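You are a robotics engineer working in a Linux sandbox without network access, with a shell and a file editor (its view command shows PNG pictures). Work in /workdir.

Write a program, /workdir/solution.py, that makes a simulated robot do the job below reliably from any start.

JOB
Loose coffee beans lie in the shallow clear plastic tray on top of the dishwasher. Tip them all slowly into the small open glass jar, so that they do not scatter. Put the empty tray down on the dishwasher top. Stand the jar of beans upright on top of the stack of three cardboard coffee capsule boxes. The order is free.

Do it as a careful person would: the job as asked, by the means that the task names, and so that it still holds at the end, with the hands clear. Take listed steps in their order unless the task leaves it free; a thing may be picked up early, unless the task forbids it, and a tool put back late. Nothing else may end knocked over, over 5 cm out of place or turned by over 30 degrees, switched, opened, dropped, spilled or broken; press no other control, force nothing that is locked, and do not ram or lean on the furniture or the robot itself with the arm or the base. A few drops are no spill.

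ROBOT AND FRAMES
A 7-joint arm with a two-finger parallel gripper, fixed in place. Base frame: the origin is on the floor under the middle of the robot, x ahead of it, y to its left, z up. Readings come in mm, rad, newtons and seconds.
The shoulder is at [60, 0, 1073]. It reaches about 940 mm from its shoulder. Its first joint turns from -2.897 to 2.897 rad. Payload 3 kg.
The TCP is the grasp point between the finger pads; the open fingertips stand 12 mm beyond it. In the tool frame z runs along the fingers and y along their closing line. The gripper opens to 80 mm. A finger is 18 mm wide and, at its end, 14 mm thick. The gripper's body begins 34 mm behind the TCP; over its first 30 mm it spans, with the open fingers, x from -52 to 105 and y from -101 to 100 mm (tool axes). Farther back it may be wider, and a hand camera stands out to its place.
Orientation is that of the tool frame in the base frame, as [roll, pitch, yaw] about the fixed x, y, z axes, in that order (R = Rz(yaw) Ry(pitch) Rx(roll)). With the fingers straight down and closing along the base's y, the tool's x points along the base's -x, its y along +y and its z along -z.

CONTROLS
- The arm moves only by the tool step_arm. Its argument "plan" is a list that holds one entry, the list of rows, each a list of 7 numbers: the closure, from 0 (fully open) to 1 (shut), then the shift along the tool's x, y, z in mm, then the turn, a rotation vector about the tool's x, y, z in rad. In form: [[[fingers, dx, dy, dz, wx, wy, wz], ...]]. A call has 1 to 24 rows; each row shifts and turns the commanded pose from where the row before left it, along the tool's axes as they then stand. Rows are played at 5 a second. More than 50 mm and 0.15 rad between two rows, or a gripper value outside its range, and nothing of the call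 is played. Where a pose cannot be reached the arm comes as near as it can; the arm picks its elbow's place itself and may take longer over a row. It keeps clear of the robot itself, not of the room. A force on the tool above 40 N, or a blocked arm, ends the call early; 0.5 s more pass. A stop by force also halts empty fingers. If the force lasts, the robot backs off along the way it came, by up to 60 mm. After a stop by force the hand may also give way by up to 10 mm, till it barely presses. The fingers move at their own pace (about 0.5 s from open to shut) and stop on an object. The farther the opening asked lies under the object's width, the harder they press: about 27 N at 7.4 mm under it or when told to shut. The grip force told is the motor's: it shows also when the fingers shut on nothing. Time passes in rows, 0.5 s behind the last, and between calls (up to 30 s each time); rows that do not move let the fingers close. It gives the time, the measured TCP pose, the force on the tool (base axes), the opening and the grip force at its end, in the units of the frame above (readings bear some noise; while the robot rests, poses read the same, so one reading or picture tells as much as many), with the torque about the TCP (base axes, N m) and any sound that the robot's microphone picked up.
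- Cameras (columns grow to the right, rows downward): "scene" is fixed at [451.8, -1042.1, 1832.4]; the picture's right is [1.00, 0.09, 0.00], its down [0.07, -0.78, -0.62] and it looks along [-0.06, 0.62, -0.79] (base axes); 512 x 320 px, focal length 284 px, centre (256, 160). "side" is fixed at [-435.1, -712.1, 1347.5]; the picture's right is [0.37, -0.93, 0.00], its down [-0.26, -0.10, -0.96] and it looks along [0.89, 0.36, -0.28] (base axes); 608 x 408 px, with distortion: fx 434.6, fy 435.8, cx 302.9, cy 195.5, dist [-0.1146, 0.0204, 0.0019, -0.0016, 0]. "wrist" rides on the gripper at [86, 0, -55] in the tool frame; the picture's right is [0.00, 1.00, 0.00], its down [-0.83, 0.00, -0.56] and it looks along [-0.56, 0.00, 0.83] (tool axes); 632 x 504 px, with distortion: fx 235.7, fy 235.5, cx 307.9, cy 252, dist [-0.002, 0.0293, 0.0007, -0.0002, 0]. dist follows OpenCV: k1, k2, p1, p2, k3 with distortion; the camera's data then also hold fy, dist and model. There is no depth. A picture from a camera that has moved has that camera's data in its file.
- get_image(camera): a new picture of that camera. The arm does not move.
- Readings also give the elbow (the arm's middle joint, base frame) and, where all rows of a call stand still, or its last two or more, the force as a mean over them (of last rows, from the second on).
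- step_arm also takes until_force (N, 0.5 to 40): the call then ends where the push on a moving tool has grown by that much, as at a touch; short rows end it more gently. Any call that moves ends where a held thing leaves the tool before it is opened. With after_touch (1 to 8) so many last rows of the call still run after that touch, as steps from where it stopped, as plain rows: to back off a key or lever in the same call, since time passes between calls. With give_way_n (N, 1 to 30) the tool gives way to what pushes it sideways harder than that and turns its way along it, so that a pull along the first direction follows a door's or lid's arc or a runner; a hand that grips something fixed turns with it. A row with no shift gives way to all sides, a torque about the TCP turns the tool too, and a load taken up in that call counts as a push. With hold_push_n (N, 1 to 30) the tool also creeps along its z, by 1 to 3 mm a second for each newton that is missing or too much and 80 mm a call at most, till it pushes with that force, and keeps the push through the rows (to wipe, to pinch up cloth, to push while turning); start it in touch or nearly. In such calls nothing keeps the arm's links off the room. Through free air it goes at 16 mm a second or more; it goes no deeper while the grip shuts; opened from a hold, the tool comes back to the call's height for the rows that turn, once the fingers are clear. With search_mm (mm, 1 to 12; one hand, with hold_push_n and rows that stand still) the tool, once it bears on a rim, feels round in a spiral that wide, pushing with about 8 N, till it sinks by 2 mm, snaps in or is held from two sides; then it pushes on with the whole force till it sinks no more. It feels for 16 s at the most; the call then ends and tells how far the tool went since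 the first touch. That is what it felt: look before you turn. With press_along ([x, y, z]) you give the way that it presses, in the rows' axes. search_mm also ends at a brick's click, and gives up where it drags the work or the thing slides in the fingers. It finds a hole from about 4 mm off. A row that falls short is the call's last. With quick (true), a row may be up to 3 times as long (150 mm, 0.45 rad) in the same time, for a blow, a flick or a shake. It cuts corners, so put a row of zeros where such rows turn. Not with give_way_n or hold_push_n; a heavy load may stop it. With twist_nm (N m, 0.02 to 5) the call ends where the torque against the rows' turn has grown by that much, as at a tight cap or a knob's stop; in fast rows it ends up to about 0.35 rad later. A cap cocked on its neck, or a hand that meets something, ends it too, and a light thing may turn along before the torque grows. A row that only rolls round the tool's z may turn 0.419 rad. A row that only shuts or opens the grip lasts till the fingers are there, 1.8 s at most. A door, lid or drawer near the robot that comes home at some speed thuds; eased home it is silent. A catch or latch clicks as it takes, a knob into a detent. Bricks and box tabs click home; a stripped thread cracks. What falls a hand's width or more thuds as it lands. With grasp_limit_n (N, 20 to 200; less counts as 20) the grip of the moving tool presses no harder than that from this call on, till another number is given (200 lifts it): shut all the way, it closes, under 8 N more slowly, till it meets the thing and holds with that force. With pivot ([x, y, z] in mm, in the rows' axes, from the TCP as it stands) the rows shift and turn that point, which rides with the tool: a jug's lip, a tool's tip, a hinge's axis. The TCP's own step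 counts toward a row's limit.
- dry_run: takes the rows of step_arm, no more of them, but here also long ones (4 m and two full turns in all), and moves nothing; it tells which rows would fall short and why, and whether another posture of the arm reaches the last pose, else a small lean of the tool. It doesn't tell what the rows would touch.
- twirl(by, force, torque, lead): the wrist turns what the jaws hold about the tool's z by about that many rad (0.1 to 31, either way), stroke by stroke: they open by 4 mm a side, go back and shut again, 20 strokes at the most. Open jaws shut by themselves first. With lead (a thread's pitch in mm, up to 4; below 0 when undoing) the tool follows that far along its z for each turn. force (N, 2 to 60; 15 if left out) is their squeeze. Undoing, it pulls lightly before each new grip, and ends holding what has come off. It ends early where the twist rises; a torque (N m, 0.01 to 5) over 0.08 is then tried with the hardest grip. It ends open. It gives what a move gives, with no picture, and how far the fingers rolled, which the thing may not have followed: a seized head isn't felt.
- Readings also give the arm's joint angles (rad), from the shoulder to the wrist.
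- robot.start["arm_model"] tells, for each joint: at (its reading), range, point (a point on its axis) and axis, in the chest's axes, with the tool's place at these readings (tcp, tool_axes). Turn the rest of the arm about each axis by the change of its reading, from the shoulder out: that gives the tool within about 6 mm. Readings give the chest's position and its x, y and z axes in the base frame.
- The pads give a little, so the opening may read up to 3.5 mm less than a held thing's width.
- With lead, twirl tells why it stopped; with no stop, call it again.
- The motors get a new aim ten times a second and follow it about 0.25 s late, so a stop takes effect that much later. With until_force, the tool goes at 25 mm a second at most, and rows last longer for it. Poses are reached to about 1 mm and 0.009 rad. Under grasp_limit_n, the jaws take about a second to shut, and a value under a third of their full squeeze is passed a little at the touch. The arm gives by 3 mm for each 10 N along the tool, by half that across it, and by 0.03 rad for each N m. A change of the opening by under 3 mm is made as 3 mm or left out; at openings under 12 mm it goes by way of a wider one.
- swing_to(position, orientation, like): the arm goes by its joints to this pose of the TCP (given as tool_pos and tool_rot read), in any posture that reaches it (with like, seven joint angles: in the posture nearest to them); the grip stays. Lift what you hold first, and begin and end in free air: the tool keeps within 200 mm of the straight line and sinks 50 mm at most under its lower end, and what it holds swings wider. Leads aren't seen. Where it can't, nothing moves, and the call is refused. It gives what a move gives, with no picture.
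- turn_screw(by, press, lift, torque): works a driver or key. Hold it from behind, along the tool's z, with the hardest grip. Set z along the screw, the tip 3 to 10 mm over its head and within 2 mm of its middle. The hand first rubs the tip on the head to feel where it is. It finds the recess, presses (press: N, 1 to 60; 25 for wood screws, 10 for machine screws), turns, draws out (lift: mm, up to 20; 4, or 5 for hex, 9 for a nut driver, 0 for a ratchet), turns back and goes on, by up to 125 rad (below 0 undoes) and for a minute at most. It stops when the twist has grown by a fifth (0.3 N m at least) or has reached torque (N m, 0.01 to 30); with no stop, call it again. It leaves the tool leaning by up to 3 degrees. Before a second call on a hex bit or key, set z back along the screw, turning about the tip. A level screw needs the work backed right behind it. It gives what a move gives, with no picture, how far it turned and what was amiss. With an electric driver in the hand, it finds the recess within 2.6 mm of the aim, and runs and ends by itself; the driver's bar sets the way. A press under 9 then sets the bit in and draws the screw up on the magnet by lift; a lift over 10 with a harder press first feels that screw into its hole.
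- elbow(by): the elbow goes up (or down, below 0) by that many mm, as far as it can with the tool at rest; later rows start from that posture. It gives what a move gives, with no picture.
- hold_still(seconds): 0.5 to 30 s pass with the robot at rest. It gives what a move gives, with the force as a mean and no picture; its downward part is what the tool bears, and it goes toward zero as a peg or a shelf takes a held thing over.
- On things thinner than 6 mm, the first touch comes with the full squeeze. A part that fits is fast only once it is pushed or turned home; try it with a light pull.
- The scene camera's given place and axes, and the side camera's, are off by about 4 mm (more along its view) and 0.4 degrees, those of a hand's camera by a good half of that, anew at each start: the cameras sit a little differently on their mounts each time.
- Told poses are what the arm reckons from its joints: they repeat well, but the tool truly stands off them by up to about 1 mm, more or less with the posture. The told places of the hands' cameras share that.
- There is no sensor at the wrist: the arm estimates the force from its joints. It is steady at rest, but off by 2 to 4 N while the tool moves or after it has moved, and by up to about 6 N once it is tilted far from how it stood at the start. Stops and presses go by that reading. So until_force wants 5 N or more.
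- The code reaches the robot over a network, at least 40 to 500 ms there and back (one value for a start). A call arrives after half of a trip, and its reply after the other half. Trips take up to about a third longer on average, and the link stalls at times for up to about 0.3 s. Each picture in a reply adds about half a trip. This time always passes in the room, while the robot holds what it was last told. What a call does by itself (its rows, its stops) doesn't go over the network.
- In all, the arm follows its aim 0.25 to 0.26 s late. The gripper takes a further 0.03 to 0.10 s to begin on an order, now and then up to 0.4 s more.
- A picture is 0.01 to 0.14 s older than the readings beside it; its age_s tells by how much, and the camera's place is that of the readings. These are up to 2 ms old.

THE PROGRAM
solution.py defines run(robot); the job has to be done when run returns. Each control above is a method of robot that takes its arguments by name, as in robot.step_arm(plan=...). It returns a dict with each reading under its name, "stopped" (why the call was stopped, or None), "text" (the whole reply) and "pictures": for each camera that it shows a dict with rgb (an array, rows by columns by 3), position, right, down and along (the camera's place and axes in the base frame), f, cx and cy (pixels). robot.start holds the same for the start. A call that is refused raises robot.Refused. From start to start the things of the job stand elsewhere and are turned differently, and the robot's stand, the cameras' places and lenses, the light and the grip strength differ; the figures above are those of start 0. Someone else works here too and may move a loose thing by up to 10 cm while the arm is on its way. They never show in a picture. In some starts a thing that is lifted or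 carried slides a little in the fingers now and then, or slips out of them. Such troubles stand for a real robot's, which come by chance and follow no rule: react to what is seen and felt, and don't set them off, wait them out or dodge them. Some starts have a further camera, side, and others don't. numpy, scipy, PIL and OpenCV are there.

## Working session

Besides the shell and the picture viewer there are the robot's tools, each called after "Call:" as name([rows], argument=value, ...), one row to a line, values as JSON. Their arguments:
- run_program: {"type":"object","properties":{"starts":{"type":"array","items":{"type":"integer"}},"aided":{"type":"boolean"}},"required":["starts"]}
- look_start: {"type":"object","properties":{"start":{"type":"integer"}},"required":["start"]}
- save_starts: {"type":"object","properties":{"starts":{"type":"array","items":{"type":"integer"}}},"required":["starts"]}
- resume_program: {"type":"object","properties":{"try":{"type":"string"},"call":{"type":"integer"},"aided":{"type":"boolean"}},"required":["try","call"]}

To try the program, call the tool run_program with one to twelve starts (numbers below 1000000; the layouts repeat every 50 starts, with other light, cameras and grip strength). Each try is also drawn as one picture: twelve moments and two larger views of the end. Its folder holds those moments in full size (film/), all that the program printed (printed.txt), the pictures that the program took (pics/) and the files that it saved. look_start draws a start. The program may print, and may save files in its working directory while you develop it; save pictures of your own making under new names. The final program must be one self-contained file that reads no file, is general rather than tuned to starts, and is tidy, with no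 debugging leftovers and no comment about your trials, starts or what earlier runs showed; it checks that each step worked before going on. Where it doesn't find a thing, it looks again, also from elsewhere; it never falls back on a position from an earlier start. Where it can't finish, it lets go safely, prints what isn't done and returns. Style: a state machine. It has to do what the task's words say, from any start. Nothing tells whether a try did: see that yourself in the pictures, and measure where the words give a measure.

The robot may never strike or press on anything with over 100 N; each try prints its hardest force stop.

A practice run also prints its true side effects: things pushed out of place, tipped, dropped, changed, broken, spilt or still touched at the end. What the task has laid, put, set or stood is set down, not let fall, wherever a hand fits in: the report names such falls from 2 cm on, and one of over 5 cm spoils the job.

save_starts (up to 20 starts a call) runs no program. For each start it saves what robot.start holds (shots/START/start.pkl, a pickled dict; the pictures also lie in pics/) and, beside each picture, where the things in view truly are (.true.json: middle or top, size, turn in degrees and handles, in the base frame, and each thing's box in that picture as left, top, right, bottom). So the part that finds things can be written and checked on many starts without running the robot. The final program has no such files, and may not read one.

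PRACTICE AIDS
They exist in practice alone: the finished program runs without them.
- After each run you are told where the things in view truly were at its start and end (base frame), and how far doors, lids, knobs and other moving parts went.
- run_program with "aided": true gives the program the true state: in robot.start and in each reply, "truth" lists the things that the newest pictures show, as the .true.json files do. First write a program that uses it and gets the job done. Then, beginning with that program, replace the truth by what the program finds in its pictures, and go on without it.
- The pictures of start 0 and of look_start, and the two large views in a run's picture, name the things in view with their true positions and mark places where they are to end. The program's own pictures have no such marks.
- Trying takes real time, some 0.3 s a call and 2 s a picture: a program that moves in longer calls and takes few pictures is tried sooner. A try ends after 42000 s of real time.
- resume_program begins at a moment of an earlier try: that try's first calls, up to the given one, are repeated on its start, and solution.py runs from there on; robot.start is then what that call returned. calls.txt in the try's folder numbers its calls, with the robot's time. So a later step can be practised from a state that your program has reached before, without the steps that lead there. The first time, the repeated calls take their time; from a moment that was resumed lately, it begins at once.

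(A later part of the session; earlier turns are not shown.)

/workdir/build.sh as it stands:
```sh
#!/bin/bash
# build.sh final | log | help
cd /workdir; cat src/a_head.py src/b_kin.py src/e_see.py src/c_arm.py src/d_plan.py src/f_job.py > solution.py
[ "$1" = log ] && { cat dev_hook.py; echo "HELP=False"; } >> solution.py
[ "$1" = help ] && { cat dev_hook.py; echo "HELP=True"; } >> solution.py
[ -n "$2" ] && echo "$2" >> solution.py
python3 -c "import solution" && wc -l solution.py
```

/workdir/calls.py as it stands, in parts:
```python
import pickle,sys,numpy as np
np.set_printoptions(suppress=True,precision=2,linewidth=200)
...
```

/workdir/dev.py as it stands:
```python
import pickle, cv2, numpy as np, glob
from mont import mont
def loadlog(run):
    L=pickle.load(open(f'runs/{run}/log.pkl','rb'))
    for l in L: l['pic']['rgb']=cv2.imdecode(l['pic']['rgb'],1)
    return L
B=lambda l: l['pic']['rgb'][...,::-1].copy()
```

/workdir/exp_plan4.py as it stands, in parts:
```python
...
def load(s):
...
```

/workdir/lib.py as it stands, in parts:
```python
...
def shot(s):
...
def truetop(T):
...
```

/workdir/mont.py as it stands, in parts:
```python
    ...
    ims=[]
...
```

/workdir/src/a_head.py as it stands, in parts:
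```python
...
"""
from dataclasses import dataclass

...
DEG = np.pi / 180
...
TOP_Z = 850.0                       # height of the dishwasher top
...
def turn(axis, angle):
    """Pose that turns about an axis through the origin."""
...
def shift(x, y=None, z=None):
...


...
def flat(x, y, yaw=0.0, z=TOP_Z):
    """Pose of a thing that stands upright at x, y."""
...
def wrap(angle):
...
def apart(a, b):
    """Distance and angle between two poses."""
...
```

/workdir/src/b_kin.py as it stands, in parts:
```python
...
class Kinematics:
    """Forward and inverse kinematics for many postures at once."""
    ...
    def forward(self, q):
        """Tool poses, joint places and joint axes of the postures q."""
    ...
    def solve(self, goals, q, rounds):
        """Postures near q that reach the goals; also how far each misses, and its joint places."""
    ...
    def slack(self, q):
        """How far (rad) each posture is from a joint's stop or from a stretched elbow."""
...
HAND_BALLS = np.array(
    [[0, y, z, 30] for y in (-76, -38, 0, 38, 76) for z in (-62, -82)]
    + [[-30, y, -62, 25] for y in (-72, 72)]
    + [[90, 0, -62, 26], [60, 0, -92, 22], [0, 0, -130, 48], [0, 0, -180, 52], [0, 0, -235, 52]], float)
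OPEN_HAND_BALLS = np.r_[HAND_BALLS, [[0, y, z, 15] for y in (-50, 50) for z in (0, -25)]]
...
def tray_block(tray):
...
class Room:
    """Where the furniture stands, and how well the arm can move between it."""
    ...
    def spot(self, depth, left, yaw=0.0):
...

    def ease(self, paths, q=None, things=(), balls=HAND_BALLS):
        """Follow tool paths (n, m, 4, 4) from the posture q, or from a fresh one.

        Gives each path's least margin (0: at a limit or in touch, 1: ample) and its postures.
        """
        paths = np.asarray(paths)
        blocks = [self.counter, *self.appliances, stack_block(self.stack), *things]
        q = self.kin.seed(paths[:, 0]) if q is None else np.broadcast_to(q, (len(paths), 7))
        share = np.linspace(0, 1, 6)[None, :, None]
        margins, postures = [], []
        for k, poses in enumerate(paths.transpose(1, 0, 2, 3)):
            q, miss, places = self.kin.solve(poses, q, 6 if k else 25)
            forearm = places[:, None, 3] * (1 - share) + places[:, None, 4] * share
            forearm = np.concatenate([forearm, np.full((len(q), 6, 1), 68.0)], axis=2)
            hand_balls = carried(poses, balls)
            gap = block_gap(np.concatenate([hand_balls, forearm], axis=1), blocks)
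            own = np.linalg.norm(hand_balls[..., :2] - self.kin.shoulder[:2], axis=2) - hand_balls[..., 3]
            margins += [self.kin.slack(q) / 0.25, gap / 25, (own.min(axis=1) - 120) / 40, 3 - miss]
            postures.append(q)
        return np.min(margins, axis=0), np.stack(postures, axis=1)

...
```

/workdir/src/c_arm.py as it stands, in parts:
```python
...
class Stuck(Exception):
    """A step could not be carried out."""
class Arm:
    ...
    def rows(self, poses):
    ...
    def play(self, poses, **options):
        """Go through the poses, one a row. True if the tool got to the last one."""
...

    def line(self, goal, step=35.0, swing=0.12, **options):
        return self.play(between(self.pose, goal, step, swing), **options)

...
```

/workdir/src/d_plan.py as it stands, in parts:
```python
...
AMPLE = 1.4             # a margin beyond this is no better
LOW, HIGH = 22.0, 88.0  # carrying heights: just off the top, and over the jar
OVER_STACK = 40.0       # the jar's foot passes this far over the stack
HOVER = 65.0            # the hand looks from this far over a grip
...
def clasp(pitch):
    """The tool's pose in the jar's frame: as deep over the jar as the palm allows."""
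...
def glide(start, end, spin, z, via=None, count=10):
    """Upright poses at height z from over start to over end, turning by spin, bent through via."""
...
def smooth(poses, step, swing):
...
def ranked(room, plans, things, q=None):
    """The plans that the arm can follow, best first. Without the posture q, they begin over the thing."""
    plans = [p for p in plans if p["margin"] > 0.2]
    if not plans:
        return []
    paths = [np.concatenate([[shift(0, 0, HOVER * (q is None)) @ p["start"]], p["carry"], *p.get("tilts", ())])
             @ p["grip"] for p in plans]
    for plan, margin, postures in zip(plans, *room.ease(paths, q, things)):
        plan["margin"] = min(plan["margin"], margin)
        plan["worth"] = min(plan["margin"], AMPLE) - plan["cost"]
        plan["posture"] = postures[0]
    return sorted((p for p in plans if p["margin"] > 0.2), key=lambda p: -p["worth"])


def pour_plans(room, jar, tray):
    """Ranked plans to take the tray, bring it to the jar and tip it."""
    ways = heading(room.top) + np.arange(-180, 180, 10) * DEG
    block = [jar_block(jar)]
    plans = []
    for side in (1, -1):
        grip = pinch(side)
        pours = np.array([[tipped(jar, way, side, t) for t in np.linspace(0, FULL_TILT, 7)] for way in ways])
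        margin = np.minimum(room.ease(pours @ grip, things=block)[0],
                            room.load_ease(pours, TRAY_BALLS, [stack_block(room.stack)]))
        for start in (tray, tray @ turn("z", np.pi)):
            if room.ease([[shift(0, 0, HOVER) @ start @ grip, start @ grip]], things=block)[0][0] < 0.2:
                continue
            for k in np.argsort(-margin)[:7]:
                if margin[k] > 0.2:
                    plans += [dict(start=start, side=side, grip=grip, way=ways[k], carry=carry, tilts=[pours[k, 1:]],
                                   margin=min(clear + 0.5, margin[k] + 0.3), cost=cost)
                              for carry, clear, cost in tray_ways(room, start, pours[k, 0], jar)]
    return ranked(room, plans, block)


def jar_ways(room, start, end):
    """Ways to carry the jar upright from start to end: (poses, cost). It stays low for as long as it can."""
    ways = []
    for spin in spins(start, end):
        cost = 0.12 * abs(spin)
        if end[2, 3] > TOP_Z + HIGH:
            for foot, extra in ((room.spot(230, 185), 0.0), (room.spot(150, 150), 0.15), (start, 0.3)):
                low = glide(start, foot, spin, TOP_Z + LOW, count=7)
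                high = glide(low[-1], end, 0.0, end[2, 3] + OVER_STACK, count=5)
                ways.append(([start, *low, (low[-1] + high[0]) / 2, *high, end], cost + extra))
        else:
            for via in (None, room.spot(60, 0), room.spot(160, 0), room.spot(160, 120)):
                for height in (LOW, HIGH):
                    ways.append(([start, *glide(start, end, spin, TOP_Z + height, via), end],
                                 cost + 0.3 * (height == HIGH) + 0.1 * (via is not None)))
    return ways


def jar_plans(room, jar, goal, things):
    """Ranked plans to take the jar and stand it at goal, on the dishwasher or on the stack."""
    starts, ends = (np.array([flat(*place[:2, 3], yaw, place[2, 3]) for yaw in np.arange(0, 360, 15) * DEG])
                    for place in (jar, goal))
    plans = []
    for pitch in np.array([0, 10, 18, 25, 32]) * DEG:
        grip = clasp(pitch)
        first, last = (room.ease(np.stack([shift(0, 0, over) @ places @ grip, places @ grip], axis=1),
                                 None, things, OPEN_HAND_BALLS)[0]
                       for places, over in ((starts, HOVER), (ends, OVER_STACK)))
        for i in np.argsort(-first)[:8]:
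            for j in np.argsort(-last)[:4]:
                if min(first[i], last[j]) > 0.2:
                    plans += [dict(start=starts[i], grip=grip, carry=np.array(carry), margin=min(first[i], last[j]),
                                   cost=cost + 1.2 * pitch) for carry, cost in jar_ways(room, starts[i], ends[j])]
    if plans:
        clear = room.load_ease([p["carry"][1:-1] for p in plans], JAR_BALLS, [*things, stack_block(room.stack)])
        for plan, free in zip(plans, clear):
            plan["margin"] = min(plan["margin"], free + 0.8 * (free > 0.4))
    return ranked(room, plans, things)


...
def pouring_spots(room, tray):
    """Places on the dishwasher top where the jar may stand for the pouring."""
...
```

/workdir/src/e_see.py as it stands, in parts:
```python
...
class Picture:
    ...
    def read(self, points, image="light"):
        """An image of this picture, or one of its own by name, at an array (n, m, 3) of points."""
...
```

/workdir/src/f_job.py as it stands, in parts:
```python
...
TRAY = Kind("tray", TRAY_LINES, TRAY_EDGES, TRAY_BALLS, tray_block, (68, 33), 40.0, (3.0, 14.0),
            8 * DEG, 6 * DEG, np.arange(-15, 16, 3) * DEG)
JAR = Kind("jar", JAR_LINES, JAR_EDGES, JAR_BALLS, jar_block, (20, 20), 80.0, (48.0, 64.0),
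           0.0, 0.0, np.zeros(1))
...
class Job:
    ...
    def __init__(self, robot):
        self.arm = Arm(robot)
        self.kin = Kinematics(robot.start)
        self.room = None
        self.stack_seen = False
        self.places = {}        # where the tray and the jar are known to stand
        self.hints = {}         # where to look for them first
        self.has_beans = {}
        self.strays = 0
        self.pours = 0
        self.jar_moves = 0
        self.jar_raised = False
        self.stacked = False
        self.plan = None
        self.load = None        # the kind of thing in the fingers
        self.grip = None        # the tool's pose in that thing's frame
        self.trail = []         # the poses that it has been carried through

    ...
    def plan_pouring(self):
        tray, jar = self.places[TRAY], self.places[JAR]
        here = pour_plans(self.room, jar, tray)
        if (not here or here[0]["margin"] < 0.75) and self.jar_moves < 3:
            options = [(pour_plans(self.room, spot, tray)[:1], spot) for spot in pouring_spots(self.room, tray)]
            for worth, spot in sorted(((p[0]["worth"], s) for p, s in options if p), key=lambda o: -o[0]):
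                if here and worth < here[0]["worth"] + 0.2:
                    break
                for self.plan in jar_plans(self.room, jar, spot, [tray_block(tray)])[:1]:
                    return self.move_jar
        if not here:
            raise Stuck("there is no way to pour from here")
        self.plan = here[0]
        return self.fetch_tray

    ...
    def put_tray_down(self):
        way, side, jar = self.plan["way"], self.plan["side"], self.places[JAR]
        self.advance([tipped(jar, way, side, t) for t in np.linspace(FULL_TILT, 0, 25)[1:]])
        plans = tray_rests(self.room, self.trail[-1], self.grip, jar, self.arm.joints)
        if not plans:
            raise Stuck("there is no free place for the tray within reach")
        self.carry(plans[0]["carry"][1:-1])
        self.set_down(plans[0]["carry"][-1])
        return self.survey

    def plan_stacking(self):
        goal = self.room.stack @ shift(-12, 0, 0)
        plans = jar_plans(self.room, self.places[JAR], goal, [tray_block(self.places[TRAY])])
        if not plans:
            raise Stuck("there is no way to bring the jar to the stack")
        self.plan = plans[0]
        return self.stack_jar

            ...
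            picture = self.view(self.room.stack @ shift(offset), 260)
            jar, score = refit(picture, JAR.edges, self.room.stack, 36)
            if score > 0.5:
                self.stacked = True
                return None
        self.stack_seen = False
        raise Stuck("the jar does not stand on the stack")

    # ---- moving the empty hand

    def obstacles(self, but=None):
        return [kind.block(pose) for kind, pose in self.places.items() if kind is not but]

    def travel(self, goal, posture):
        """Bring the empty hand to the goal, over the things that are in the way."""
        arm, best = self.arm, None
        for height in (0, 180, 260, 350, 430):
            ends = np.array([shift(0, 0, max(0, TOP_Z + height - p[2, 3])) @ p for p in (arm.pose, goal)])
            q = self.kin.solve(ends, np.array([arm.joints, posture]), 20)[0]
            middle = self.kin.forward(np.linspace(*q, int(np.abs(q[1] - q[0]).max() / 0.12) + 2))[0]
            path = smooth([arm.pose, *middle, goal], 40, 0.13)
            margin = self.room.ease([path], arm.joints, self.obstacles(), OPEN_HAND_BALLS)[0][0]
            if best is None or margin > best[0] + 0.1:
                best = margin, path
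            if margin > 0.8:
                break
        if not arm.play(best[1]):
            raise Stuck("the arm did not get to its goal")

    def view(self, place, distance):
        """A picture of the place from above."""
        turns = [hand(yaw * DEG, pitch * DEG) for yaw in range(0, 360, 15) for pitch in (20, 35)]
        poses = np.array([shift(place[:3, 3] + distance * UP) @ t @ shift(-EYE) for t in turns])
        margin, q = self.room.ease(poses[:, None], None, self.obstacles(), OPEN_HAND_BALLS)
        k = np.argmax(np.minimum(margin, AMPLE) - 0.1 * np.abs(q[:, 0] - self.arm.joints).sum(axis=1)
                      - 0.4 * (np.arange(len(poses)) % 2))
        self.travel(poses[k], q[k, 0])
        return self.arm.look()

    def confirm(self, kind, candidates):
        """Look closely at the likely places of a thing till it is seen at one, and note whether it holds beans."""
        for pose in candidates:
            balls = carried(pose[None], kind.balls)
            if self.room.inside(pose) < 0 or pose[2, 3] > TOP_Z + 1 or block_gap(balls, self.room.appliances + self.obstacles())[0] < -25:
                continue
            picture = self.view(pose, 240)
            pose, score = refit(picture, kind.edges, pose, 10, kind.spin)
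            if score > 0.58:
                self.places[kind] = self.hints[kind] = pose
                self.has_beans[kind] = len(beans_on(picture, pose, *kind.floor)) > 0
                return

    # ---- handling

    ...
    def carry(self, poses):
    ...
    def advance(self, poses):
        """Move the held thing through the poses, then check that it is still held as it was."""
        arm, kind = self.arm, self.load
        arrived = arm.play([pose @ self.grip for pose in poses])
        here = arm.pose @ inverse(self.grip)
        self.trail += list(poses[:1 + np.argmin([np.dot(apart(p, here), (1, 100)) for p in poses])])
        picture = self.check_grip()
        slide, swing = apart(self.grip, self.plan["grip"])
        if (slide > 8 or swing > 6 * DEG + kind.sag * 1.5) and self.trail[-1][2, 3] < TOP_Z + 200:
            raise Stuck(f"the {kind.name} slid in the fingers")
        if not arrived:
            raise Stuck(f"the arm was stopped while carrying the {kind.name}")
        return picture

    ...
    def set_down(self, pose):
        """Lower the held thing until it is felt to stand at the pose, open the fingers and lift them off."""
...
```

```bash
cd /workdir && python3 calls.py 013_start62 88 108 | cut -c1-130;  python3 calls.py 013_start62 124 175 | cut -c1-130
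```

```text
89 survey/confirm/view/travel 169 [ 371. -582. 1009.] [-0.74  0.69 -0.57  1.28  0.46  1.61  0.25] F [ 0. -1.  1.] g 40.5  
91 survey/confirm/view/travel 173 [ 428. -336. 1010.] [-0.35  0.11 -0.46  2.07  0.22  1.29  0.39] F [ 2. -1.  2.] g 40.5  
93 find_stack/view/travel 180 [ 528. -306. 1180.] [-0.24  0.03 -0.34  1.74 -0.01  1.44 -0.77] F [-2.  2. -0.] g 40.5  
94 find_stack/view/travel 185 [ 634. -225. 1280.] [-0.13  0.06 -0.18  1.52 -0.21  1.35 -2.17] F [0. 2. 3.] g 40.5  
95 find_stack/view/travel 187 [ 644. -210. 1297.] [-0.12  0.05 -0.16  1.51 -0.24  1.32 -2.35] F [1. 0. 2.] g 40.5  
97 stack_jar/pick_up/travel 194 [ 393. -354. 1022.] [ 0.17 -0.5  -1.11  2.65 -0.56  0.32 -3.42] F [-0.  1.  2.] g 80.0  
98 stack_jar/pick_up/travel 195 [ 410. -274.  963.] [ 0.46 -0.69 -1.44  2.75 -0.87  0.27 -3.37] F [-0.  0.  2.] g 80.0  
100 stack_jar/pick_up 196 [ 408. -276.  962.] [ 0.47 -0.71 -1.45  2.74 -0.91  0.28 -3.35] F [-0. -0.  3.] g 80.0  
102 stack_jar/pick_up 200 [ 408. -275.  896.] [ 0.81 -0.55 -1.87  2.71 -1.09  0.01 -3.22] F [2. 0. 3.] g 80.0  
104 stack_jar/pick_up 202 [ 408. -276.  896.] [ 0.81 -0.55 -1.87  2.71 -1.09  0.02 -3.22] F [2. 0. 3.] g 59.0  
105 stack_jar/pick_up/advance 204 [ 409. -276.  919.] [ 0.65 -0.63 -1.7   2.72 -1.06  0.14 -3.27] F [ 2. -1.  0.] g 59.0  
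107 stack_jar/carry/advance 207 [ 463. -292.  916.] [ 1.93 -0.1  -2.62  2.72 -0.21 -0.22 -3.12] F [1. 0. 1.] g 59.0  
124 stack_jar/pick_up/travel 235 [ 483. -300.  961.] [-0.19  0.   -0.56  2.57 -0.97  0.03 -2.14] F [1. 1. 3.] g 79.8  
126 stack_jar/pick_up 237 [ 482. -300.  962.] [-0.19 -0.01 -0.56  2.57 -0.91  0.03 -2.19] F [0. 2. 3.] g 79.8  
128 stack_jar/pick_up 240 [ 481. -298.  897.] [-0.25  0.25 -0.53  2.32 -2.   -0.1  -1.06] F [1. 1. 1.] g 79.8  
130 stack_jar/pick_up 242 [ 481. -298.  897.] [-0.24  0.25 -0.54  2.32 -1.99 -0.1  -1.07] F [1. 1. 2.] g 57.1  
131 stack_jar/pick_up/advance 244 [ 481. -299.  919.] [ 0.22  0.32 -1.03  2.31 -1.9  -0.25 -1.09] F [3. 2. 2.] g 57.1  
133 stack_jar/carry/advance 247 [ 490. -300.  971.] [ 0.52  0.47 -1.38  2.19 -2.07 -0.48 -0.81] F [-0.  2.  1.] g 57.1  
135 stack_jar/carry/advance 249 [ 488. -300. 1066.] [ 0.61  0.24 -1.33  1.96 -2.85 -0.57 -0.07] F [-1.  2.  1.] g 57.1  {'out of r
137 let_go 251 [ 489. -302.  988.] [ 0.42  0.32 -1.18  2.08 -2.57 -0.42 -0.33] F [ 2. -0. -1.] g 57.1  
138 let_go/set_down 256 [ 490. -300.  897.] [-0.13  0.32 -0.61  2.19 -2.35 -0.17 -0.62] F [0. 1. 3.] g 57.1 stopped in row 22: the
140 let_go/set_down/release 258 [ 490. -300.  897.] [-0.13  0.32 -0.61  2.19 -2.35 -0.17 -0.62] F [0. 2. 2.] g 80.0  
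141 let_go/set_down/release 260 [ 490. -299.  962.] [ 0.32  0.32 -1.08  2.12 -2.47 -0.36 -0.45] F [1. 1. 2.] g 80.0  
143 survey/confirm/view/travel 267 [ 474. -587. 1403.] [-0.21  0.69 -1.29  0.83 -2.84 -0.57  0.57] F [1. 1. 2.] g 80.0  {'out of r
144 survey/confirm/view/travel 273 [ 384. -786. 1311.] [-0.53  0.79 -1.02  1.12 -0.82  0.44  0.31] F [3. 1. 0.] g 80.0  
145 survey/confirm/view/travel 278 [ 372. -586. 1009.] [-0.88  0.66 -0.36  1.26  0.35  1.58  0.32] F [-1.  0.  1.] g 80.0  
147 survey/confirm/view/travel 285 [ 542. -330. 1201.] [-0.46  0.28 -0.09  1.34 -0.15  1.79 -0.57] F [-1. -1.  1.] g 80.0  
148 survey/confirm/view/travel 287 [ 553. -286. 1008.] [-0.41  0.28 -0.05  1.83 -0.22  1.31 -0.63] F [1. 1. 3.] g 80.0  
150 stack_jar/pick_up/travel 294 [ 490. -299. 1036.] [-0.52 -0.18 -0.13  2.58 -0.43  0.2  -2.6 ] F [2. 2. 3.] g 80.0  
151 stack_jar/pick_up/travel 295 [ 489. -299.  962.] [-0.68  0.01 -0.06  2.55 -0.96  0.04 -2.14] F [1. 2. 2.] g 80.0  
153 stack_jar/pick_up 297 [ 491. -302.  961.] [-0.68  0.02 -0.06  2.54 -0.95  0.03 -2.15] F [3. 2. 1.] g 80.0  
155 stack_jar/pick_up 300 [ 491. -302.  897.] [-0.62  0.22 -0.16  2.36 -1.73 -0.03 -1.38] F [0. 1. 0.] g 80.0  
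157 stack_jar/pick_up 302 [ 491. -302.  897.] [-0.62  0.22 -0.16  2.36 -1.73 -0.03 -1.38] F [0. 1. 0.] g 57.1  
158 stack_jar/pick_up/advance 304 [ 491. -301.  918.] [-0.61  0.15 -0.17  2.43 -1.48 -0.01 -1.64] F [ 0.  3. -1.] g 57.1  
160 stack_jar/carry/advance 307 [ 491. -302.  971.] [-0.66 -0.01 -0.06  2.56 -0.8   0.04 -2.29] F [3. 1. 2.] g 57.1  
162 stack_jar/carry/advance 310 [ 490. -302. 1150.] [-0.48 -0.36 -0.12  2.44 -0.27  0.53 -2.77] F [ 1.  1. -1.] g 57.1  
164 stack_jar/carry/advance 313 [ 617. -286. 1206.] [-0.4  -0.08 -0.04  2.   -0.28  0.71 -2.64] F [1. 2. 1.] g 57.1  
166 stack_jar/carry/advance 316 [ 776. -267. 1207.] [-0.32  0.39  0.01  1.37 -0.32  0.9  -2.53] F [-1.  3.  1.] g 57.1  
168 stack_jar/set_down 320 [ 775. -265. 1164.] [-0.32  0.39 -0.    1.48 -0.34  0.8  -2.49] F [0. 1. 3.] g 57.1 stopped in row 14: 
170 stack_jar/set_down/release 322 [ 775. -265. 1164.] [-0.32  0.39 -0.    1.48 -0.34  0.8  -2.49] F [1. 1. 4.] g 80.0  
171 stack_jar/set_down/release 324 [ 775. -266. 1229.] [-0.32  0.39  0.01  1.32 -0.31  0.96 -2.54] F [1. 1. 2.] g 80.0  
173 inspect/view/travel 327 [ 607. -215. 1296.] [-0.31 -0.06  0.    1.65 -0.24  1.29 -2.37] F [ 0. -1.  2.] g 80.0  
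```

```bash
cd /workdir && cat > joints.py <<'E'
import pickle,sys,glob,numpy as np
np.set_printoptions(suppress=True,precision=2,linewidth=200)
lo=np.array([-2.86,-1.73,-2.86,0.1,-2.86,-0.576,-3.65]); hi=np.array([2.86,1.73,2.86,3.04,2.86,3.12,2.08])
for d in sorted(glob.glob(f'runs/{sys.argv[1]}')):
    N=pickle.load(open(d+'/notes.pkl','rb')); G={}
    for n,k,tag,r in N:
        if 'joint angles' in r: G.setdefault(tag.split('/')[0].rstrip('0123456789')[:6],[]).append(r['joint angles'])
    print(d[5:],' '.join('%s q6 %.2f sl %.2f|'%(k,np.min(np.array(q)[:,5]),np.minimum(q-lo,hi-q).min()) for k,q in G.items() if k[:4] in('move','fetc','pour','put_','stac')))
E
python3 joints.py '01[123]*'; cat t_plan.py
```

```text
011_start54 fetch_ q6 0.42 sl 0.68| pour q6 1.15 sl 0.49| put_tr q6 0.11 sl 0.11| stack_ q6 0.37 sl 0.40|
011_start55 fetch_ q6 0.05 sl 0.20| pour q6 0.68 sl 0.27| put_tr q6 0.34 sl 0.22| stack_ q6 0.08 sl 0.18|
012_start0 fetch_ q6 0.10 sl 0.40| pour q6 1.11 sl 0.47| put_tr q6 0.43 sl 0.46| stack_ q6 0.83 sl 0.09|
012_start13 fetch_ q6 -0.16 sl 0.29| pour q6 1.13 sl 0.36| put_tr q6 0.16 sl 0.36| stack_ q6 0.89 sl 0.29|
012_start2 move_j q6 0.59 sl 0.45| fetch_ q6 1.11 sl 0.97| pour q6 1.16 sl 0.24| put_tr q6 1.28 sl 0.95| stack_ q6 0.76 sl 0.25|
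012_start56 move_j q6 0.54 sl 0.50| fetch_ q6 0.27 sl 0.45| pour q6 1.11 sl 0.33| put_tr q6 0.17 sl 0.44| stack_ q6 0.55 sl 0.51|
012_start57 move_j q6 0.99 sl 0.34| fetch_ q6 -0.12 sl 0.29| pour q6 0.42 sl 0.26| put_tr q6 -0.17 sl 0.29| stack_ q6 0.53 sl 0.44|
012_start58 move_j q6 0.53 sl 0.20| fetch_ q6 0.15 sl 0.49| pour q6 1.13 sl 0.28| put_tr q6 0.15 sl 0.47| stack_ q6 0.53 sl 0.49|
012_start59 fetch_ q6 1.71 sl 0.78| pour q6 0.71 sl 0.50| put_tr q6 1.56 sl 0.77| stack_ q6 -0.13 sl 0.40|
012_start60 move_j q6 0.52 sl 0.42| fetch_ q6 0.44 sl 0.42| pour q6 1.11 sl 0.34| put_tr q6 0.20 sl 0.38| stack_ q6 0.52 sl 0.40|
013_start61 fetch_ q6 0.47 sl 0.47| pour q6 0.40 sl 0.38| put_tr q6 0.20 sl 0.40| stack_ q6 0.05 sl 0.43|
013_start62 move_j q6 0.53 sl 0.46| fetch_ q6 0.93 sl 1.02| pour q6 1.16 sl 0.33| put_tr q6 1.35 sl 0.99| stack_ q6 -0.57 sl -0.02|
013_start63 fetch_ q6 -0.17 sl 0.19| pour q6 1.40 sl 0.35| put_tr q6 0.02 sl 0.32| stack_ q6 0.98 sl 0.35|
013_start64 fetch_ q6 0.44 sl 0.37| pour q6 0.39 sl 0.31| put_tr q6 0.06 sl 0.36| stack_ q6 0.58 sl 0.45|
from lib import *
import sys
for s in range(int(sys.argv[1]),50,2):
    st,T=shot(s); room=Room(Kinematics(st),truetop(T)); tray,jar=truetray(T),truejar(T); t0=time.process_time()
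    d=lambda P: 'none' if not P else '%.2f/%.2f s%d w%d h%d'%(P[0]['margin'],P[0]['worth'],P[0]['side'],wrap(P[0]['way']-heading(room.top))/DEG,P[0]['carry'][3][2,3]-850)
    P=pour_plans(room,jar,tray); out=f'{s} jar{apply(inverse(room.top),jar[:3,3])[:2].round()} '+d(P)
    if not P or P[0]['margin']<0.75:
        R=[(pour_plans(room,sp,tray),sp) for sp in pouring_spots(room,tray)]; R=[r for r in R if r[0]]
        if R:
            best,sp=max(R,key=lambda r:r[0][0]['worth']); J=jar_plans(room,jar,sp,[tray_block(tray)])
            out+=f' -> {apply(inverse(room.top),sp[:3,3])[:2].round()} '+d(best)+(' move %.2f'%J[0]['margin'] if J else ' NOMOVE'); P=best; jar=sp
        else: out+=' NOSPOT'
    if P:
        p=P[0]; q=room.ease([np.concatenate([p['carry']])@p['grip']],p['posture'])[1][0,-1]
        Rr=tray_rests(room,p['carry'][-1],p['grip'],jar,q)
        if Rr:
            rest=Rr[0]['carry'][-1]; out+=f" rest{apply(inverse(room.top),rest[:3,3])[:2].round()} {Rr[0]['margin']:.2f} h{Rr[0]['carry'][3][2,3]-850:.0f}"
            J=jar_plans(room,jar,room.stack@shift(-12,0,0),[tray_block(rest)])
            out+=f" stack {J[0]['margin']:.2f} p{np.arccos(-J[0]['grip'][2,2])/DEG:.0f} c{J[0]['cost']:.2f}" if J else ' NOSTACK'
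        else: out+=' NOREST'
    print(out,'%.0fs'%(time.process_time()-t0),flush=True)
```

```bash
cd /workdir && grep -rh "would fall short" runs/00[4-9]*/printed.txt | head -3 | cut -c1-500; python3 - <<'E'
s=open('src/b_kin.py').read()
s=s.replace('''            margins += [self.kin.slack(q) / 0.25, gap / 25, (own.min(axis=1) - 120) / 40, 3 - miss]
''','''            wrist_bend = 0.55 + 1.8 * q[:, 5]
            margins += [self.kin.slack(q) / 0.25, wrist_bend, gap / 25, (own.min(axis=1) - 120) / 40, 3 - miss]
''')
open('src/b_kin.py','w').write(s)
s=open('src/d_plan.py').read()
s=s.replace('''                low = glide(start, foot, spin, TOP_Z + LOW, count=7)
                high = glide(low[-1], end, 0.0, end[2, 3] + OVER_STACK, count=5)
                ways.append(([start, *low, (low[-1] + high[0]) / 2, *high, end], cost + extra))
''','''                low = glide(start, foot, 0.0, TOP_Z + LOW, count=6)
                high = glide(low[-1], end, 0.0, end[2, 3] + OVER_STACK, count=5)
                way = [start, *low, *np.linspace(low[-1], high[0], 5)[1:-1], *high, end]
                for turning in ((1, 6), (7, 13)):
                    shares = np.interp(range(len(way)), turning, (0, 1))
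                    ways.append(([pose @ turn("z", spin * t) for pose, t in zip(way, shares)], cost + extra))
''')
open('src/d_plan.py','w').write(s)
s=open('src/c_arm.py').read()
s=s.replace('''    def line(self''','''    def reaches(self, poses):
        """Whether the arm can follow the poses from its present posture."""
        picked = [poses[k] for k in np.unique(np.linspace(0, len(poses) - 1, 24).round().astype(int))]
        text = self.robot.dry_run(plan=[self.rows(picked)])["text"]
        return all(float(mm) < 3 and float(rad) < 0.03 for mm, rad in re.findall(r"short by (\\S+) mm and (\\S+) rad", text))

    def line(self''',1)
open('src/c_arm.py','w').write(s)
s=open('src/a_head.py').read()
s=s.replace('from dataclasses','import re\nfrom dataclasses',1)
open('src/a_head.py','w').write(s)
E
(python3 t_plan.py 0 > v/1.txt 2>&1 &) ; python3 t_plan.py 1 > v/2.txt 2>&1; sleep 20; cat v/1.txt v/2.txt | sort -n | cut -c1-150
```

```text
{'stopped': None, 'text': 'would fall short: row 2, 3 (row 2: the arm is stretched; short by 269.0 mm and 0.0 rad; no clear posture reaches the last pose from here)', 'would fall short': 'row 2, 3 (row 2: the arm is stretched; short by 269.0 mm and 0.0 rad; no clear posture reaches the last pose from here)', 'truth': [{'name': 'food box', 'centre': [286.0, -561.0, 880.0], 'size': [162.0, 90.0, 61.0], 'yaw': 67.0, 'tilt': 0, 'foot_top_z': [850.0, 911.0]}, {'name': 'yoghurt jar', 'centre': [310.0,
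0 jar[ 51. 200.] 0.68/0.18 s-1 w-110 h88 -> [ 75. 120.] 0.68/0.20 s-1 w-110 h88 move 0.92 rest[ 105. -100.] 1.07 h88 stack 0.80 p18 c0.53 7s
1 jar[197. 259.] 1.27/0.66 s-1 w-130 h88 rest[105.  50.] 1.07 h88 stack 0.50 p25 c0.56 3s
2 jar[225. 194.] 0.30/-0.20 s-1 w20 h88 -> [150. 215.] 1.02/0.89 s1 w40 h22 move 0.92 rest[105. -30.] 1.57 h22 stack 1.11 p25 c0.67 10s
3 jar[161. 181.] none -> [150. 215.] 1.46/1.29 s1 w49 h22 move 0.92 rest[105. -30.] 1.76 h22 NOSTACK 10s
4 jar[ 78. 121.] 1.47/0.93 s-1 w-119 h88 rest[ 105. -100.] 1.07 h88 NOSTACK 2s
5 jar[212. 235.] 0.38/0.24 s1 w49 h22 -> [ 75. 120.] 1.52/0.93 s-1 w-110 h88 move 0.92 rest[ 105. -100.] 1.07 h88 stack 0.80 p18 c0.53 9s
6 jar[30.  8.] 0.53/-0.03 s1 w-119 h88 -> [ 75. 120.] 1.26/0.80 s-1 w-110 h88 move 0.92 rest[ 105. -100.] 1.07 h88 stack 0.80 p18 c0.53 9s
7 jar[154. 265.] 0.28/0.20 s1 w70 h22 -> [110. 120.] 0.59/0.55 s1 w59 h22 move 1.17 rest[ 105. -100.] 1.82 h22 stack 1.12 p25 c0.67 11s
8 jar[147. 145.] 0.65/0.12 s1 w-119 h88 -> [ 75. 120.] 0.91/0.43 s-1 w-110 h88 move 0.92 rest[ 105. -100.] 1.07 h88 stack 0.80 p18 c0.53 10s
9 jar[113. 116.] 0.48/0.02 s-1 w-119 h88 -> [150. 215.] 1.02/0.95 s1 w40 h22 move 0.92 rest[105. -30.] 1.57 h22 stack 1.11 p25 c0.67 9s
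10 jar[ 68. -30.] 0.30/-0.28 s1 w-110 h88 -> [ 75. 120.] 1.57/0.94 s-1 w-110 h88 move 0.91 rest[ 105. -100.] 1.07 h88 stack 0.78 p0 c0.06 14s
11 jar[99. 82.] 1.38/0.84 s1 w-140 h88 rest[ 105. -170.] 0.93 h88 stack 0.27 p32 c1.10 2s
12 jar[166. 146.] none -> [150. 215.] 1.03/0.90 s1 w49 h22 move 0.92 rest[105. -30.] 1.76 h22 stack 0.58 p25 c0.56 10s
13 jar[ 46. 228.] 0.48/0.16 s1 w70 h22 -> [150. 170.] 0.56/0.53 s1 w49 h22 move 1.23 rest[ 105. -100.] 1.90 h22 stack 0.78 p0 c0.06 10s
14 jar[45. 19.] 1.04/0.62 s1 w-140 h88 rest[130. 180.] 1.30 h22 stack 0.78 p0 c0.30 2s
15 jar[29. 40.] 0.80/0.33 s-1 w-130 h88 rest[ 105. -170.] 1.07 h88 stack 1.12 p25 c0.67 3s
16 jar[150. 195.] 1.13/0.48 s-1 w-130 h88 rest[105. -30.] 1.07 h88 stack 0.78 p0 c0.06 3s
17 jar[145.  49.] none -> [75. 60.] 0.73/0.25 s-1 w-110 h88 move 1.23 rest[ 105. -170.] 1.07 h88 stack 1.01 p25 c0.67 11s
18 jar[126. 100.] none -> [ 75. 120.] 0.86/0.35 s-1 w-130 h88 move 0.92 rest[ 105. -100.] 1.07 h88 stack 0.80 p18 c0.53 9s
19 jar[187. 177.] 0.74/0.26 s1 w-119 h88 -> [150. 215.] 0.73/0.66 s1 w40 h22 move 0.92 rest[105. -30.] 1.57 h22 stack 0.78 p0 c0.06 10s
20 jar[209. 192.] none -> [150. 215.] 0.72/0.66 s1 w40 h22 move 0.92 rest[105. -30.] 1.57 h22 stack 0.78 p0 c0.06 8s
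21 jar[184. 249.] 1.08/0.99 s1 w40 h22 rest[105.  50.] 1.44 h22 stack 1.13 p25 c0.82 2s
22 jar[213. 188.] none -> [150. 215.] 1.24/1.11 s1 w49 h22 move 0.92 rest[105. -30.] 1.76 h22 NOSTACK 10s
23 jar[ 55. 199.] 0.75/0.28 s-1 w-119 h88 rest[105. -30.] 1.07 h88 stack 1.12 p25 c0.67 3s
24 jar[ 88. 230.] 1.16/0.63 s-1 w-100 h88 rest[105. -30.] 1.07 h88 NOSTACK 2s
25 jar[144.  45.] none -> [ 75. 120.] 0.99/0.49 s-1 w-110 h88 move 1.23 rest[ 105. -100.] 1.07 h88 stack 0.80 p18 c0.53 8s
26 jar[230. 154.] none -> [150. 215.] 1.14/1.02 s1 w49 h22 move 0.92 rest[105. -30.] 1.57 h22 stack 0.50 p25 c0.56 8s
27 jar[218. 221.] 0.67/0.23 s1 w-110 h88 -> [ 75. 120.] 0.67/0.27 s1 w-119 h88 move 0.92 rest[ 105. -170.] 0.91 h88 stack 0.49 p25 c0.56 8s
28 jar[ 89. 100.] 0.59/0.58 s1 w70 h22 -> [110. 120.] 0.59/0.58 s1 w70 h22 move 0.92 rest[ 130. -100.] 2.13 h22 stack 0.80 p18 c0.53 10s
29 jar[ 95. 164.] 1.01/0.58 s-1 w-100 h88 rest[ 105. -100.] 1.07 h88 stack 1.12 p25 c0.67 3s
30 jar[ 35. 146.] 0.51/-0.09 s1 w-150 h88 -> [75. 60.] 0.73/0.64 s1 w70 h22 move 0.92 rest[ 105. -170.] 2.18 h22 stack 1.01 p25 c0.67 13s
31 jar[26. 94.] 0.23/0.16 s-1 w130 h22 -> [110. 120.] 0.59/0.51 s1 w59 h22 move 0.92 rest[ 105. -100.] 1.82 h22 stack 1.12 p25 c0.67 10s
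32 jar[169. 196.] 0.99/0.49 s1 w-110 h88 rest[ 105. -170.] 0.79 h88 stack 0.89 p32 c0.82 2s
33 jar[103. 170.] 0.87/0.39 s1 w-130 h88 rest[ 105. -170.] 0.85 h88 stack 1.12 p25 c0.67 3s
34 jar[209. 261.] 0.84/0.76 s1 w40 h22 rest[105.  50.] 1.66 h22 stack 0.78 p0 c0.03 3s
35 jar[200. 133.] none -> [150. 215.] 1.14/1.00 s1 w49 h22 move 0.92 rest[105. -30.] 1.57 h22 stack 0.50 p25 c0.56 10s
36 jar[ 61. 261.] 0.92/0.36 s-1 w-130 h88 rest[105. -30.] 1.07 h88 stack 0.87 p32 c0.85 3s
37 jar[123. 169.] 0.98/0.92 s1 w49 h22 rest[ 105. -100.] 1.84 h22 stack 1.12 p25 c0.67 3s
38 jar[154. 234.] 0.98/0.34 s1 w-140 h88 rest[ 105. -170.] 0.93 h88 stack 0.26 p18 c0.44 3s
39 jar[104. 201.] 0.56/0.34 s1 w49 h22 -> [150. 215.] 0.72/0.68 s1 w40 h22 move 0.92 rest[105. -30.] 1.57 h22 stack 0.78 p0 c0.06 12s
40 jar[179. 166.] 0.83/0.41 s1 w-110 h88 rest[ 105. -170.] 0.79 h88 stack 1.07 p32 c0.73 3s
41 jar[61. 11.] none -> [150. 215.] 1.24/1.12 s1 w49 h22 move 0.92 rest[105. -30.] 1.76 h22 NOSTACK 11s
42 jar[58. 33.] 0.61/0.39 s1 w70 h22 -> [150. 215.] 1.03/0.90 s1 w49 h22 move 0.92 rest[105. -30.] 1.76 h22 stack 0.58 p25 c0.56 10s
43 jar[206. 215.] 0.57/0.08 s-1 w9 h88 -> [ 75. 120.] 1.15/0.66 s-1 w-119 h88 move 0.92 rest[ 105. -100.] 1.07 h88 NOSTACK 9s
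44 jar[ 52. 184.] 0.42/0.25 s1 w80 h22 -> [75. 60.] 0.73/0.61 s1 w70 h22 move 0.87 rest[ 105. -170.] 2.19 h22 stack 1.01 p25 c0.67 10s
45 jar[142.  87.] 0.42/-0.20 s1 w-110 h88 -> [75. 60.] 1.43/0.97 s-1 w-100 h88 move 0.92 rest[ 105. -170.] 1.07 h88 stack 0.80 p25 c0.56 11s
46 jar[ 72. 128.] 1.03/0.60 s-1 w-110 h88 rest[ 105. -100.] 1.07 h88 stack 0.78 p0 c0.06 3s
47 jar[142. -20.] none -> [75. 60.] 1.09/0.63 s1 w-130 h88 move 1.22 rest[ 105. -170.] 0.94 h88 NOSTACK 8s
48 jar[138.  99.] none -> [150. 215.] 1.24/1.19 s1 w49 h22 move 0.92 rest[105. -30.] 1.76 h22 NOSTACK 9s
49 jar[109. 111.] 1.20/0.71 s1 w-119 h88 rest[ 105. -170.] 0.94 h88 stack 0.28 p32 c1.10 2s
```

```bash
cd /workdir && cat > t_stack.py <<'E'
from lib import *
st,T=shot(3); room=Room(Kinematics(st),truetop(T)); print(room.top[:3,3], room.stack[:3,3], room.kin.shoulder)
jar=room.spot(150,215); goal=room.stack@shift(-12,0,0)
yaws=np.arange(0,360,30)
for pitch in (0,10,18,25,32):
    g=clasp(pitch*DEG)
    for nm,P in (('start',jar),('foot',room.spot(230,185)@shift(0,0,22)),('foot2',room.spot(330,200)@shift(0,0,22)),('up',room.spot(230,185)@shift(0,0,307)),('end',goal@shift(0,0,40))):
        m,q=room.ease(np.array([[flat(*P[:2,3],y*DEG,P[2,3])@g] for y in yaws]))
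        print(pitch,'%-6s'%nm,' '.join('%5.1f'%max(v,-9) for v in m))
E
python3 t_stack.py
```

```text
[ 265. -590.  850.] [ 788. -367. 1117.] [  60.     0.2 1073. ]
0 start    0.5   1.4   1.6   1.6   1.6   1.6   1.6   1.6   1.6   1.6   1.6   1.2
0 foot     0.7   0.8   1.4   1.9   1.9   1.0   0.7   1.1   1.8   0.3   0.8   1.6
0 foot2    0.6   1.1   1.4   1.0   1.1   1.4   1.3   1.7   1.1   0.9   1.4   1.2
0 up      -9.0   0.9   2.9   3.0   3.0   3.0   3.0   3.0   3.0   3.0   3.0   1.1
0 end     -9.0  -9.0  -9.0  -9.0  -9.0  -9.0  -9.0  -9.0  -9.0  -9.0  -9.0  -9.0
10 start    0.6   1.6   1.8   2.0   2.1   2.1   2.0   1.8   1.6   1.3   1.2   1.0
10 foot     0.9   0.7   1.1   1.5   1.7   0.7   0.7   1.3   1.9   0.8   1.2   1.5
10 foot2    1.1   1.2   1.7   1.0   0.9   1.2   1.3   1.5   0.9   1.0   1.6   1.6
10 up      -9.0   1.2   3.0   3.0   3.0   3.0   3.0   3.0   3.0   2.8   2.7   1.0
10 end     -9.0  -9.0  -9.0  -9.0  -9.0  -9.0  -9.0  -9.0  -9.0  -9.0  -9.0  -9.0
18 start    1.3   1.7   2.0   2.3   2.1   2.4   2.3   2.0   1.6   1.2   0.9   0.9
18 foot     1.0   0.6   0.8   0.3   0.6   0.5   0.7   1.5   1.9   1.3   1.1   1.1
18 foot2    1.2   1.0   1.1   0.8   0.7   0.8   0.4   0.7   0.7   1.0   1.4   1.3
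18 up      -9.0   1.5   3.0   3.0   2.6   2.5   3.0   3.0   3.0   2.6   2.4   0.9
18 end     -7.4  -9.0  -9.0  -9.0  -9.0  -9.0  -9.0  -9.0  -9.0  -9.0  -9.0  -0.3
25 start    1.3   1.8   2.2   2.1   1.0   2.0   2.5   2.2   1.7   1.2   0.6   0.6
25 foot     1.2   0.4   0.6  -0.8  -0.4   0.3   0.7   1.7   2.0   1.4   0.9   0.8
25 foot2    1.3   0.9   0.1  -0.4   0.1   0.0  -0.8  -0.3   0.6   1.0   1.1   0.9
25 up      -9.0   1.8   3.0   2.6   1.7   1.6   2.5   3.0   3.0   2.5   2.1   0.9
25 end      0.4  -9.0  -9.0  -9.0  -9.0  -9.0  -9.0  -9.0  -9.0  -9.0   0.4   0.8
32 start    1.3   1.9   2.3   1.7  -0.1   1.5   2.3   2.3   1.8   1.3   0.1   0.1
32 foot     1.3   0.2   0.4  -1.5  -1.4   0.2   0.7   1.8   2.1   1.4   0.6   0.5
32 foot2    1.3   0.8  -0.9  -1.5  -0.9  -0.3  -2.0  -1.3   0.5   1.0   0.9   0.6
32 up       0.2   2.1   3.0   2.1   0.0  -0.4   1.9   3.0   3.0   2.3   1.8   0.9
32 end      0.5  -0.5  -9.0  -9.0  -9.0  -9.0  -9.0  -9.0  -9.0  -9.0   0.6   1.2
```

```bash
cd /workdir && python3 - <<'E'
s=open('src/d_plan.py').read()
a=s.index("        for i in np.argsort(-first)[:8]"); b=s.index("    if plans:\n        clear")
s=s[:a]+'''        margins = np.minimum(first[:, None], last)
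        worth = np.minimum(margins, 1.0) - 0.12 * np.abs(wrap(yaws[:, None] - yaws))
        for i, j in zip(*np.unravel_index(np.argsort(-worth, axis=None)[:48], worth.shape)):
            if margins[i, j] > 0.2:
                plans += [dict(start=starts[i], grip=grip, carry=np.array(carry), margin=margins[i, j],
                               cost=cost + 1.2 * pitch) for carry, cost in jar_ways(room, starts[i], ends[j])]
'''+s[b:]
s=s.replace('''    starts, ends = (np.array([flat(*place[:2, 3], yaw, place[2, 3]) for yaw in np.arange(0, 360, 15) * DEG])
                    for place in (jar, goal))
''','''    yaws = np.arange(0, 360, 15) * DEG
    starts, ends = (np.array([flat(*place[:2, 3], yaw, place[2, 3]) for yaw in yaws]) for place in (jar, goal))
''')
open('src/d_plan.py','w').write(s)
E
(python3 t_plan.py 0 > v/1.txt 2>&1 &) ; python3 t_plan.py 1 > v/2.txt 2>&1; sleep 20; cat v/1.txt v/2.txt | sort -n | sed 's/ jar.*stack//' | tr '\n' ';'
```

```text
0 1.06 p25 c0.67 11s;1 0.73 p18 c0.38 3s;2 1.11 p25 c0.67 11s;3 0.96 p32 c0.73 9s;4 0.76 p32 c0.73 3s;5 1.06 p25 c0.67 11s;6 0.78 p0 c0.00 10s;7 0.92 p0 c0.15 13s;8 0.78 p0 c0.00 12s;9 1.11 p25 c0.67 9s;10 0.78 p0 c0.00 11s;11 0.71 p18 c0.53 3s;12 1.07 p32 c0.70 10s;13 0.78 p0 c0.00 11s;14 0.84 p0 c0.30 2s;15 1.12 p25 c0.67 3s;16 0.78 p0 c0.00 4s;17 0.92 p0 c0.15 9s;18 1.06 p25 c0.67 8s;19 0.78 p0 c0.00 10s;20 0.78 p0 c0.00 9s;21 1.04 p32 c0.73 3s;22 0.73 p18 c0.38 11s;23 0.78 p0 c0.00 4s;24 0.64 p18 c0.38 4s;25 0.78 p0 c0.00 10s;26 1.15 p32 c0.70 11s;27 0.32 p10 c0.21 8s;28 0.80 p18 c0.53 10s;29 1.12 p25 c0.67 4s;30 0.92 p0 c0.15 13s;31 0.92 p0 c0.15 10s;32 0.75 p18 c0.38 3s;33 1.12 p25 c0.67 4s;34 0.78 p0 c0.00 3s;35 1.15 p32 c0.70 9s;36 1.08 p25 c0.67 4s;37 1.24 p32 c0.70 3s;38 0.72 p18 c0.38 3s;39 0.78 p0 c0.00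 11s;40 0.77 p18 c0.38 3s;41 0.73 p18 c0.38 10s;42 1.07 p32 c0.70 12s;43 0.75 p32 c0.73 9s;44 0.92 p0 c0.15 11s;45 1.23 p32 c0.70 10s;46 0.78 p0 c0.00 5s;47 0.40 p18 c0.38 9s;48 0.73 p18 c0.38 9s;49 0.80 p18 c0.38 2s;
```

```bash
cd /workdir && python3 - <<'E'
s=open('src/c_arm.py').read()
a=s.index('        picked ='); b=s.index('    def line(')
s=s[:a]+'''        return "would fall short" not in self.robot.dry_run(plan=[self.rows(poses)])

'''+s[b:]
open('src/c_arm.py','w').write(s)
s=open('src/a_head.py').read().replace('import re\n','')
open('src/a_head.py','w').write(s)
s=open('src/d_plan.py').read()
s=s.replace('''    paths = [np.concatenate([[shift(0, 0, HOVER * (q is None)) @ p["start"]], p["carry"], *p.get("tilts", ())])
             @ p["grip"] for p in plans]
    for plan, margin, postures in zip(plans, *room.ease(paths, q, things)):
        plan["margin"] = min(plan["margin"], margin)
        plan["worth"] = min(plan["margin"], AMPLE) - plan["cost"]
''','''    for plan in plans:
        over = shift(0, 0, HOVER * (q is None)) @ plan["start"]
        plan["path"] = np.concatenate([[over], plan["carry"], *plan.get("tilts", ())]) @ plan["grip"]
    for plan, margin, postures in zip(plans, *room.ease([p["path"] for p in plans], q, things)):
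        plan["margin"] = min(plan["margin"], margin)
        plan["worth"] = min(plan["margin"], AMPLE) - 2 * max(0, 0.6 - plan["margin"]) - plan["cost"]
''')
s=s.replace('''def pour_plans''','''def alike(plan, other):
    """Whether two plans begin and end with much the same poses of the tool."""
    return all(np.dot(apart(plan["path"][k], other["path"][k]), (1, 100)) < 35 for k in (0, -1))


def pour_plans''',1)
open('src/d_plan.py','w').write(s)
s=open('src/f_job.py').read()
s=s.replace("        self.plan = None\n","        self.plan = None\n        self.ruled_out = []     # plans that the arm could not follow\n",1)
s=s.replace("here = pour_plans(self.room, jar, tray)","here = self.untried(pour_plans(self.room, jar, tray))")
s=s.replace("options = [(pour_plans(self.room, spot, tray)[:1], spot) for spot in pouring_spots(self.room, tray)]","options = [(self.untried(pour_plans(self.room, spot, tray)), spot) for spot in pouring_spots(self.room, tray)]")
s=s.replace("for self.plan in jar_plans(self.room, jar, spot, [tray_block(tray)])[:1]:\n                    return","moves = self.untried(jar_plans(self.room, jar, spot, [tray_block(tray)]))\n                if moves:\n                    self.plan = moves[0]\n                    return")
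s=s.replace('''        if not here:
            raise''','''        if not here:
            self.ruled_out = []
            raise''')
s=s.replace('''        plans = jar_plans(self.room, self.places[JAR], goal, [tray_block(self.places[TRAY])])
        if not plans:
''','''        plans = self.untried(jar_plans(self.room, self.places[JAR], goal, [tray_block(self.places[TRAY])]))
        if not plans:
            self.ruled_out = []
''')
s=s.replace('''        if not plans:
            raise Stuck("there is no free place for the tray within reach")
        self.carry(plans[0]["carry"][1:-1])
        self.set_down(plans[0]["carry"][-1])
''','''        rest = next((plan for plan in plans[:20] if self.arm.reaches(plan["path"])), None)
        if rest is None:
            raise Stuck("there is no free place for the tray within reach")
        self.carry(rest["carry"][1:-1])
        self.set_down(rest["carry"][-1])
''')
s=s.replace('''    # ---- moving the empty hand
''','''    def untried(self, plans):
        return [plan for plan in plans if not any(alike(plan, other) for other in self.ruled_out)]

    # ---- moving the empty hand
''')
a=s.index('    def travel'); b=s.index('    def view')
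s=s[:a]+'''    def route(self, goal, posture):
        """Poses that lead the empty hand to the goal, over the things that are in the way."""
        arm, best = self.arm, None
        for height in (0, 180, 260, 350, 430):
            ends = np.array([shift(0, 0, max(0, TOP_Z + height - p[2, 3])) @ p for p in (arm.pose, goal)])
            q = self.kin.solve(ends, np.array([arm.joints, posture]), 20)[0]
            middle = self.kin.forward(np.linspace(*q, int(np.abs(q[1] - q[0]).max() / 0.12) + 2))[0]
            path = smooth([arm.pose, *middle, goal], 40, 0.13)
            margin = self.room.ease([path], arm.joints, self.obstacles(), OPEN_HAND_BALLS, bent=False)[0][0]
            if best is None or margin > best[0] + 0.1:
                best = margin, path
            if margin > 0.8:
                break
        return best[1]

    def travel(self, goal, posture):
        for _ in range(3):
            if self.arm.play(self.route(goal, posture)):
                return
            if self.arm.reply["stopped"]:
                break
        raise Stuck("the arm did not get to its goal")

'''+s[b:]
s=s.replace('''        self.places[kind] = self.hints[kind] = pose
        if not arm.line(pose @ grip''','''        self.places[kind] = self.hints[kind] = pose
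        if not arm.reaches(self.plan["path"]):
            self.ruled_out.append(self.plan)
            raise Stuck(f"the arm cannot carry the {kind.name} that way")
        if not arm.line(pose @ grip''')
s=s.replace('''        if not arrived:
            raise''','''        if not arrived:
            self.ruled_out.append(self.plan)
            raise''')
open('src/f_job.py','w').write(s)
s=open('src/b_kin.py').read()
s=s.replace("things=(), balls=HAND_BALLS):","things=(), balls=HAND_BALLS, bent=True):")
s=s.replace("1: ample) and its postures.\n","1: ample) and its postures.\n        With bent, a straight wrist counts as tight, since its joints run wild there.\n")
s=s.replace('''            wrist_bend = 0.55 + 1.8 * q[:, 5]
            margins += [self.kin.slack(q) / 0.25, wrist_bend, gap / 25, (own.min(axis=1) - 120) / 40, 3 - miss]
''','''            margins += [self.kin.slack(q) / 0.25, gap / 25, (own.min(axis=1) - 120) / 40, 3 - miss]
            if bent:
                margins.append(0.55 + 1.8 * q[:, 5])
''')
open('src/b_kin.py','w').write(s)
E
./build.sh log "SETBACKS=8"
```

```text
1337 solution.py
```

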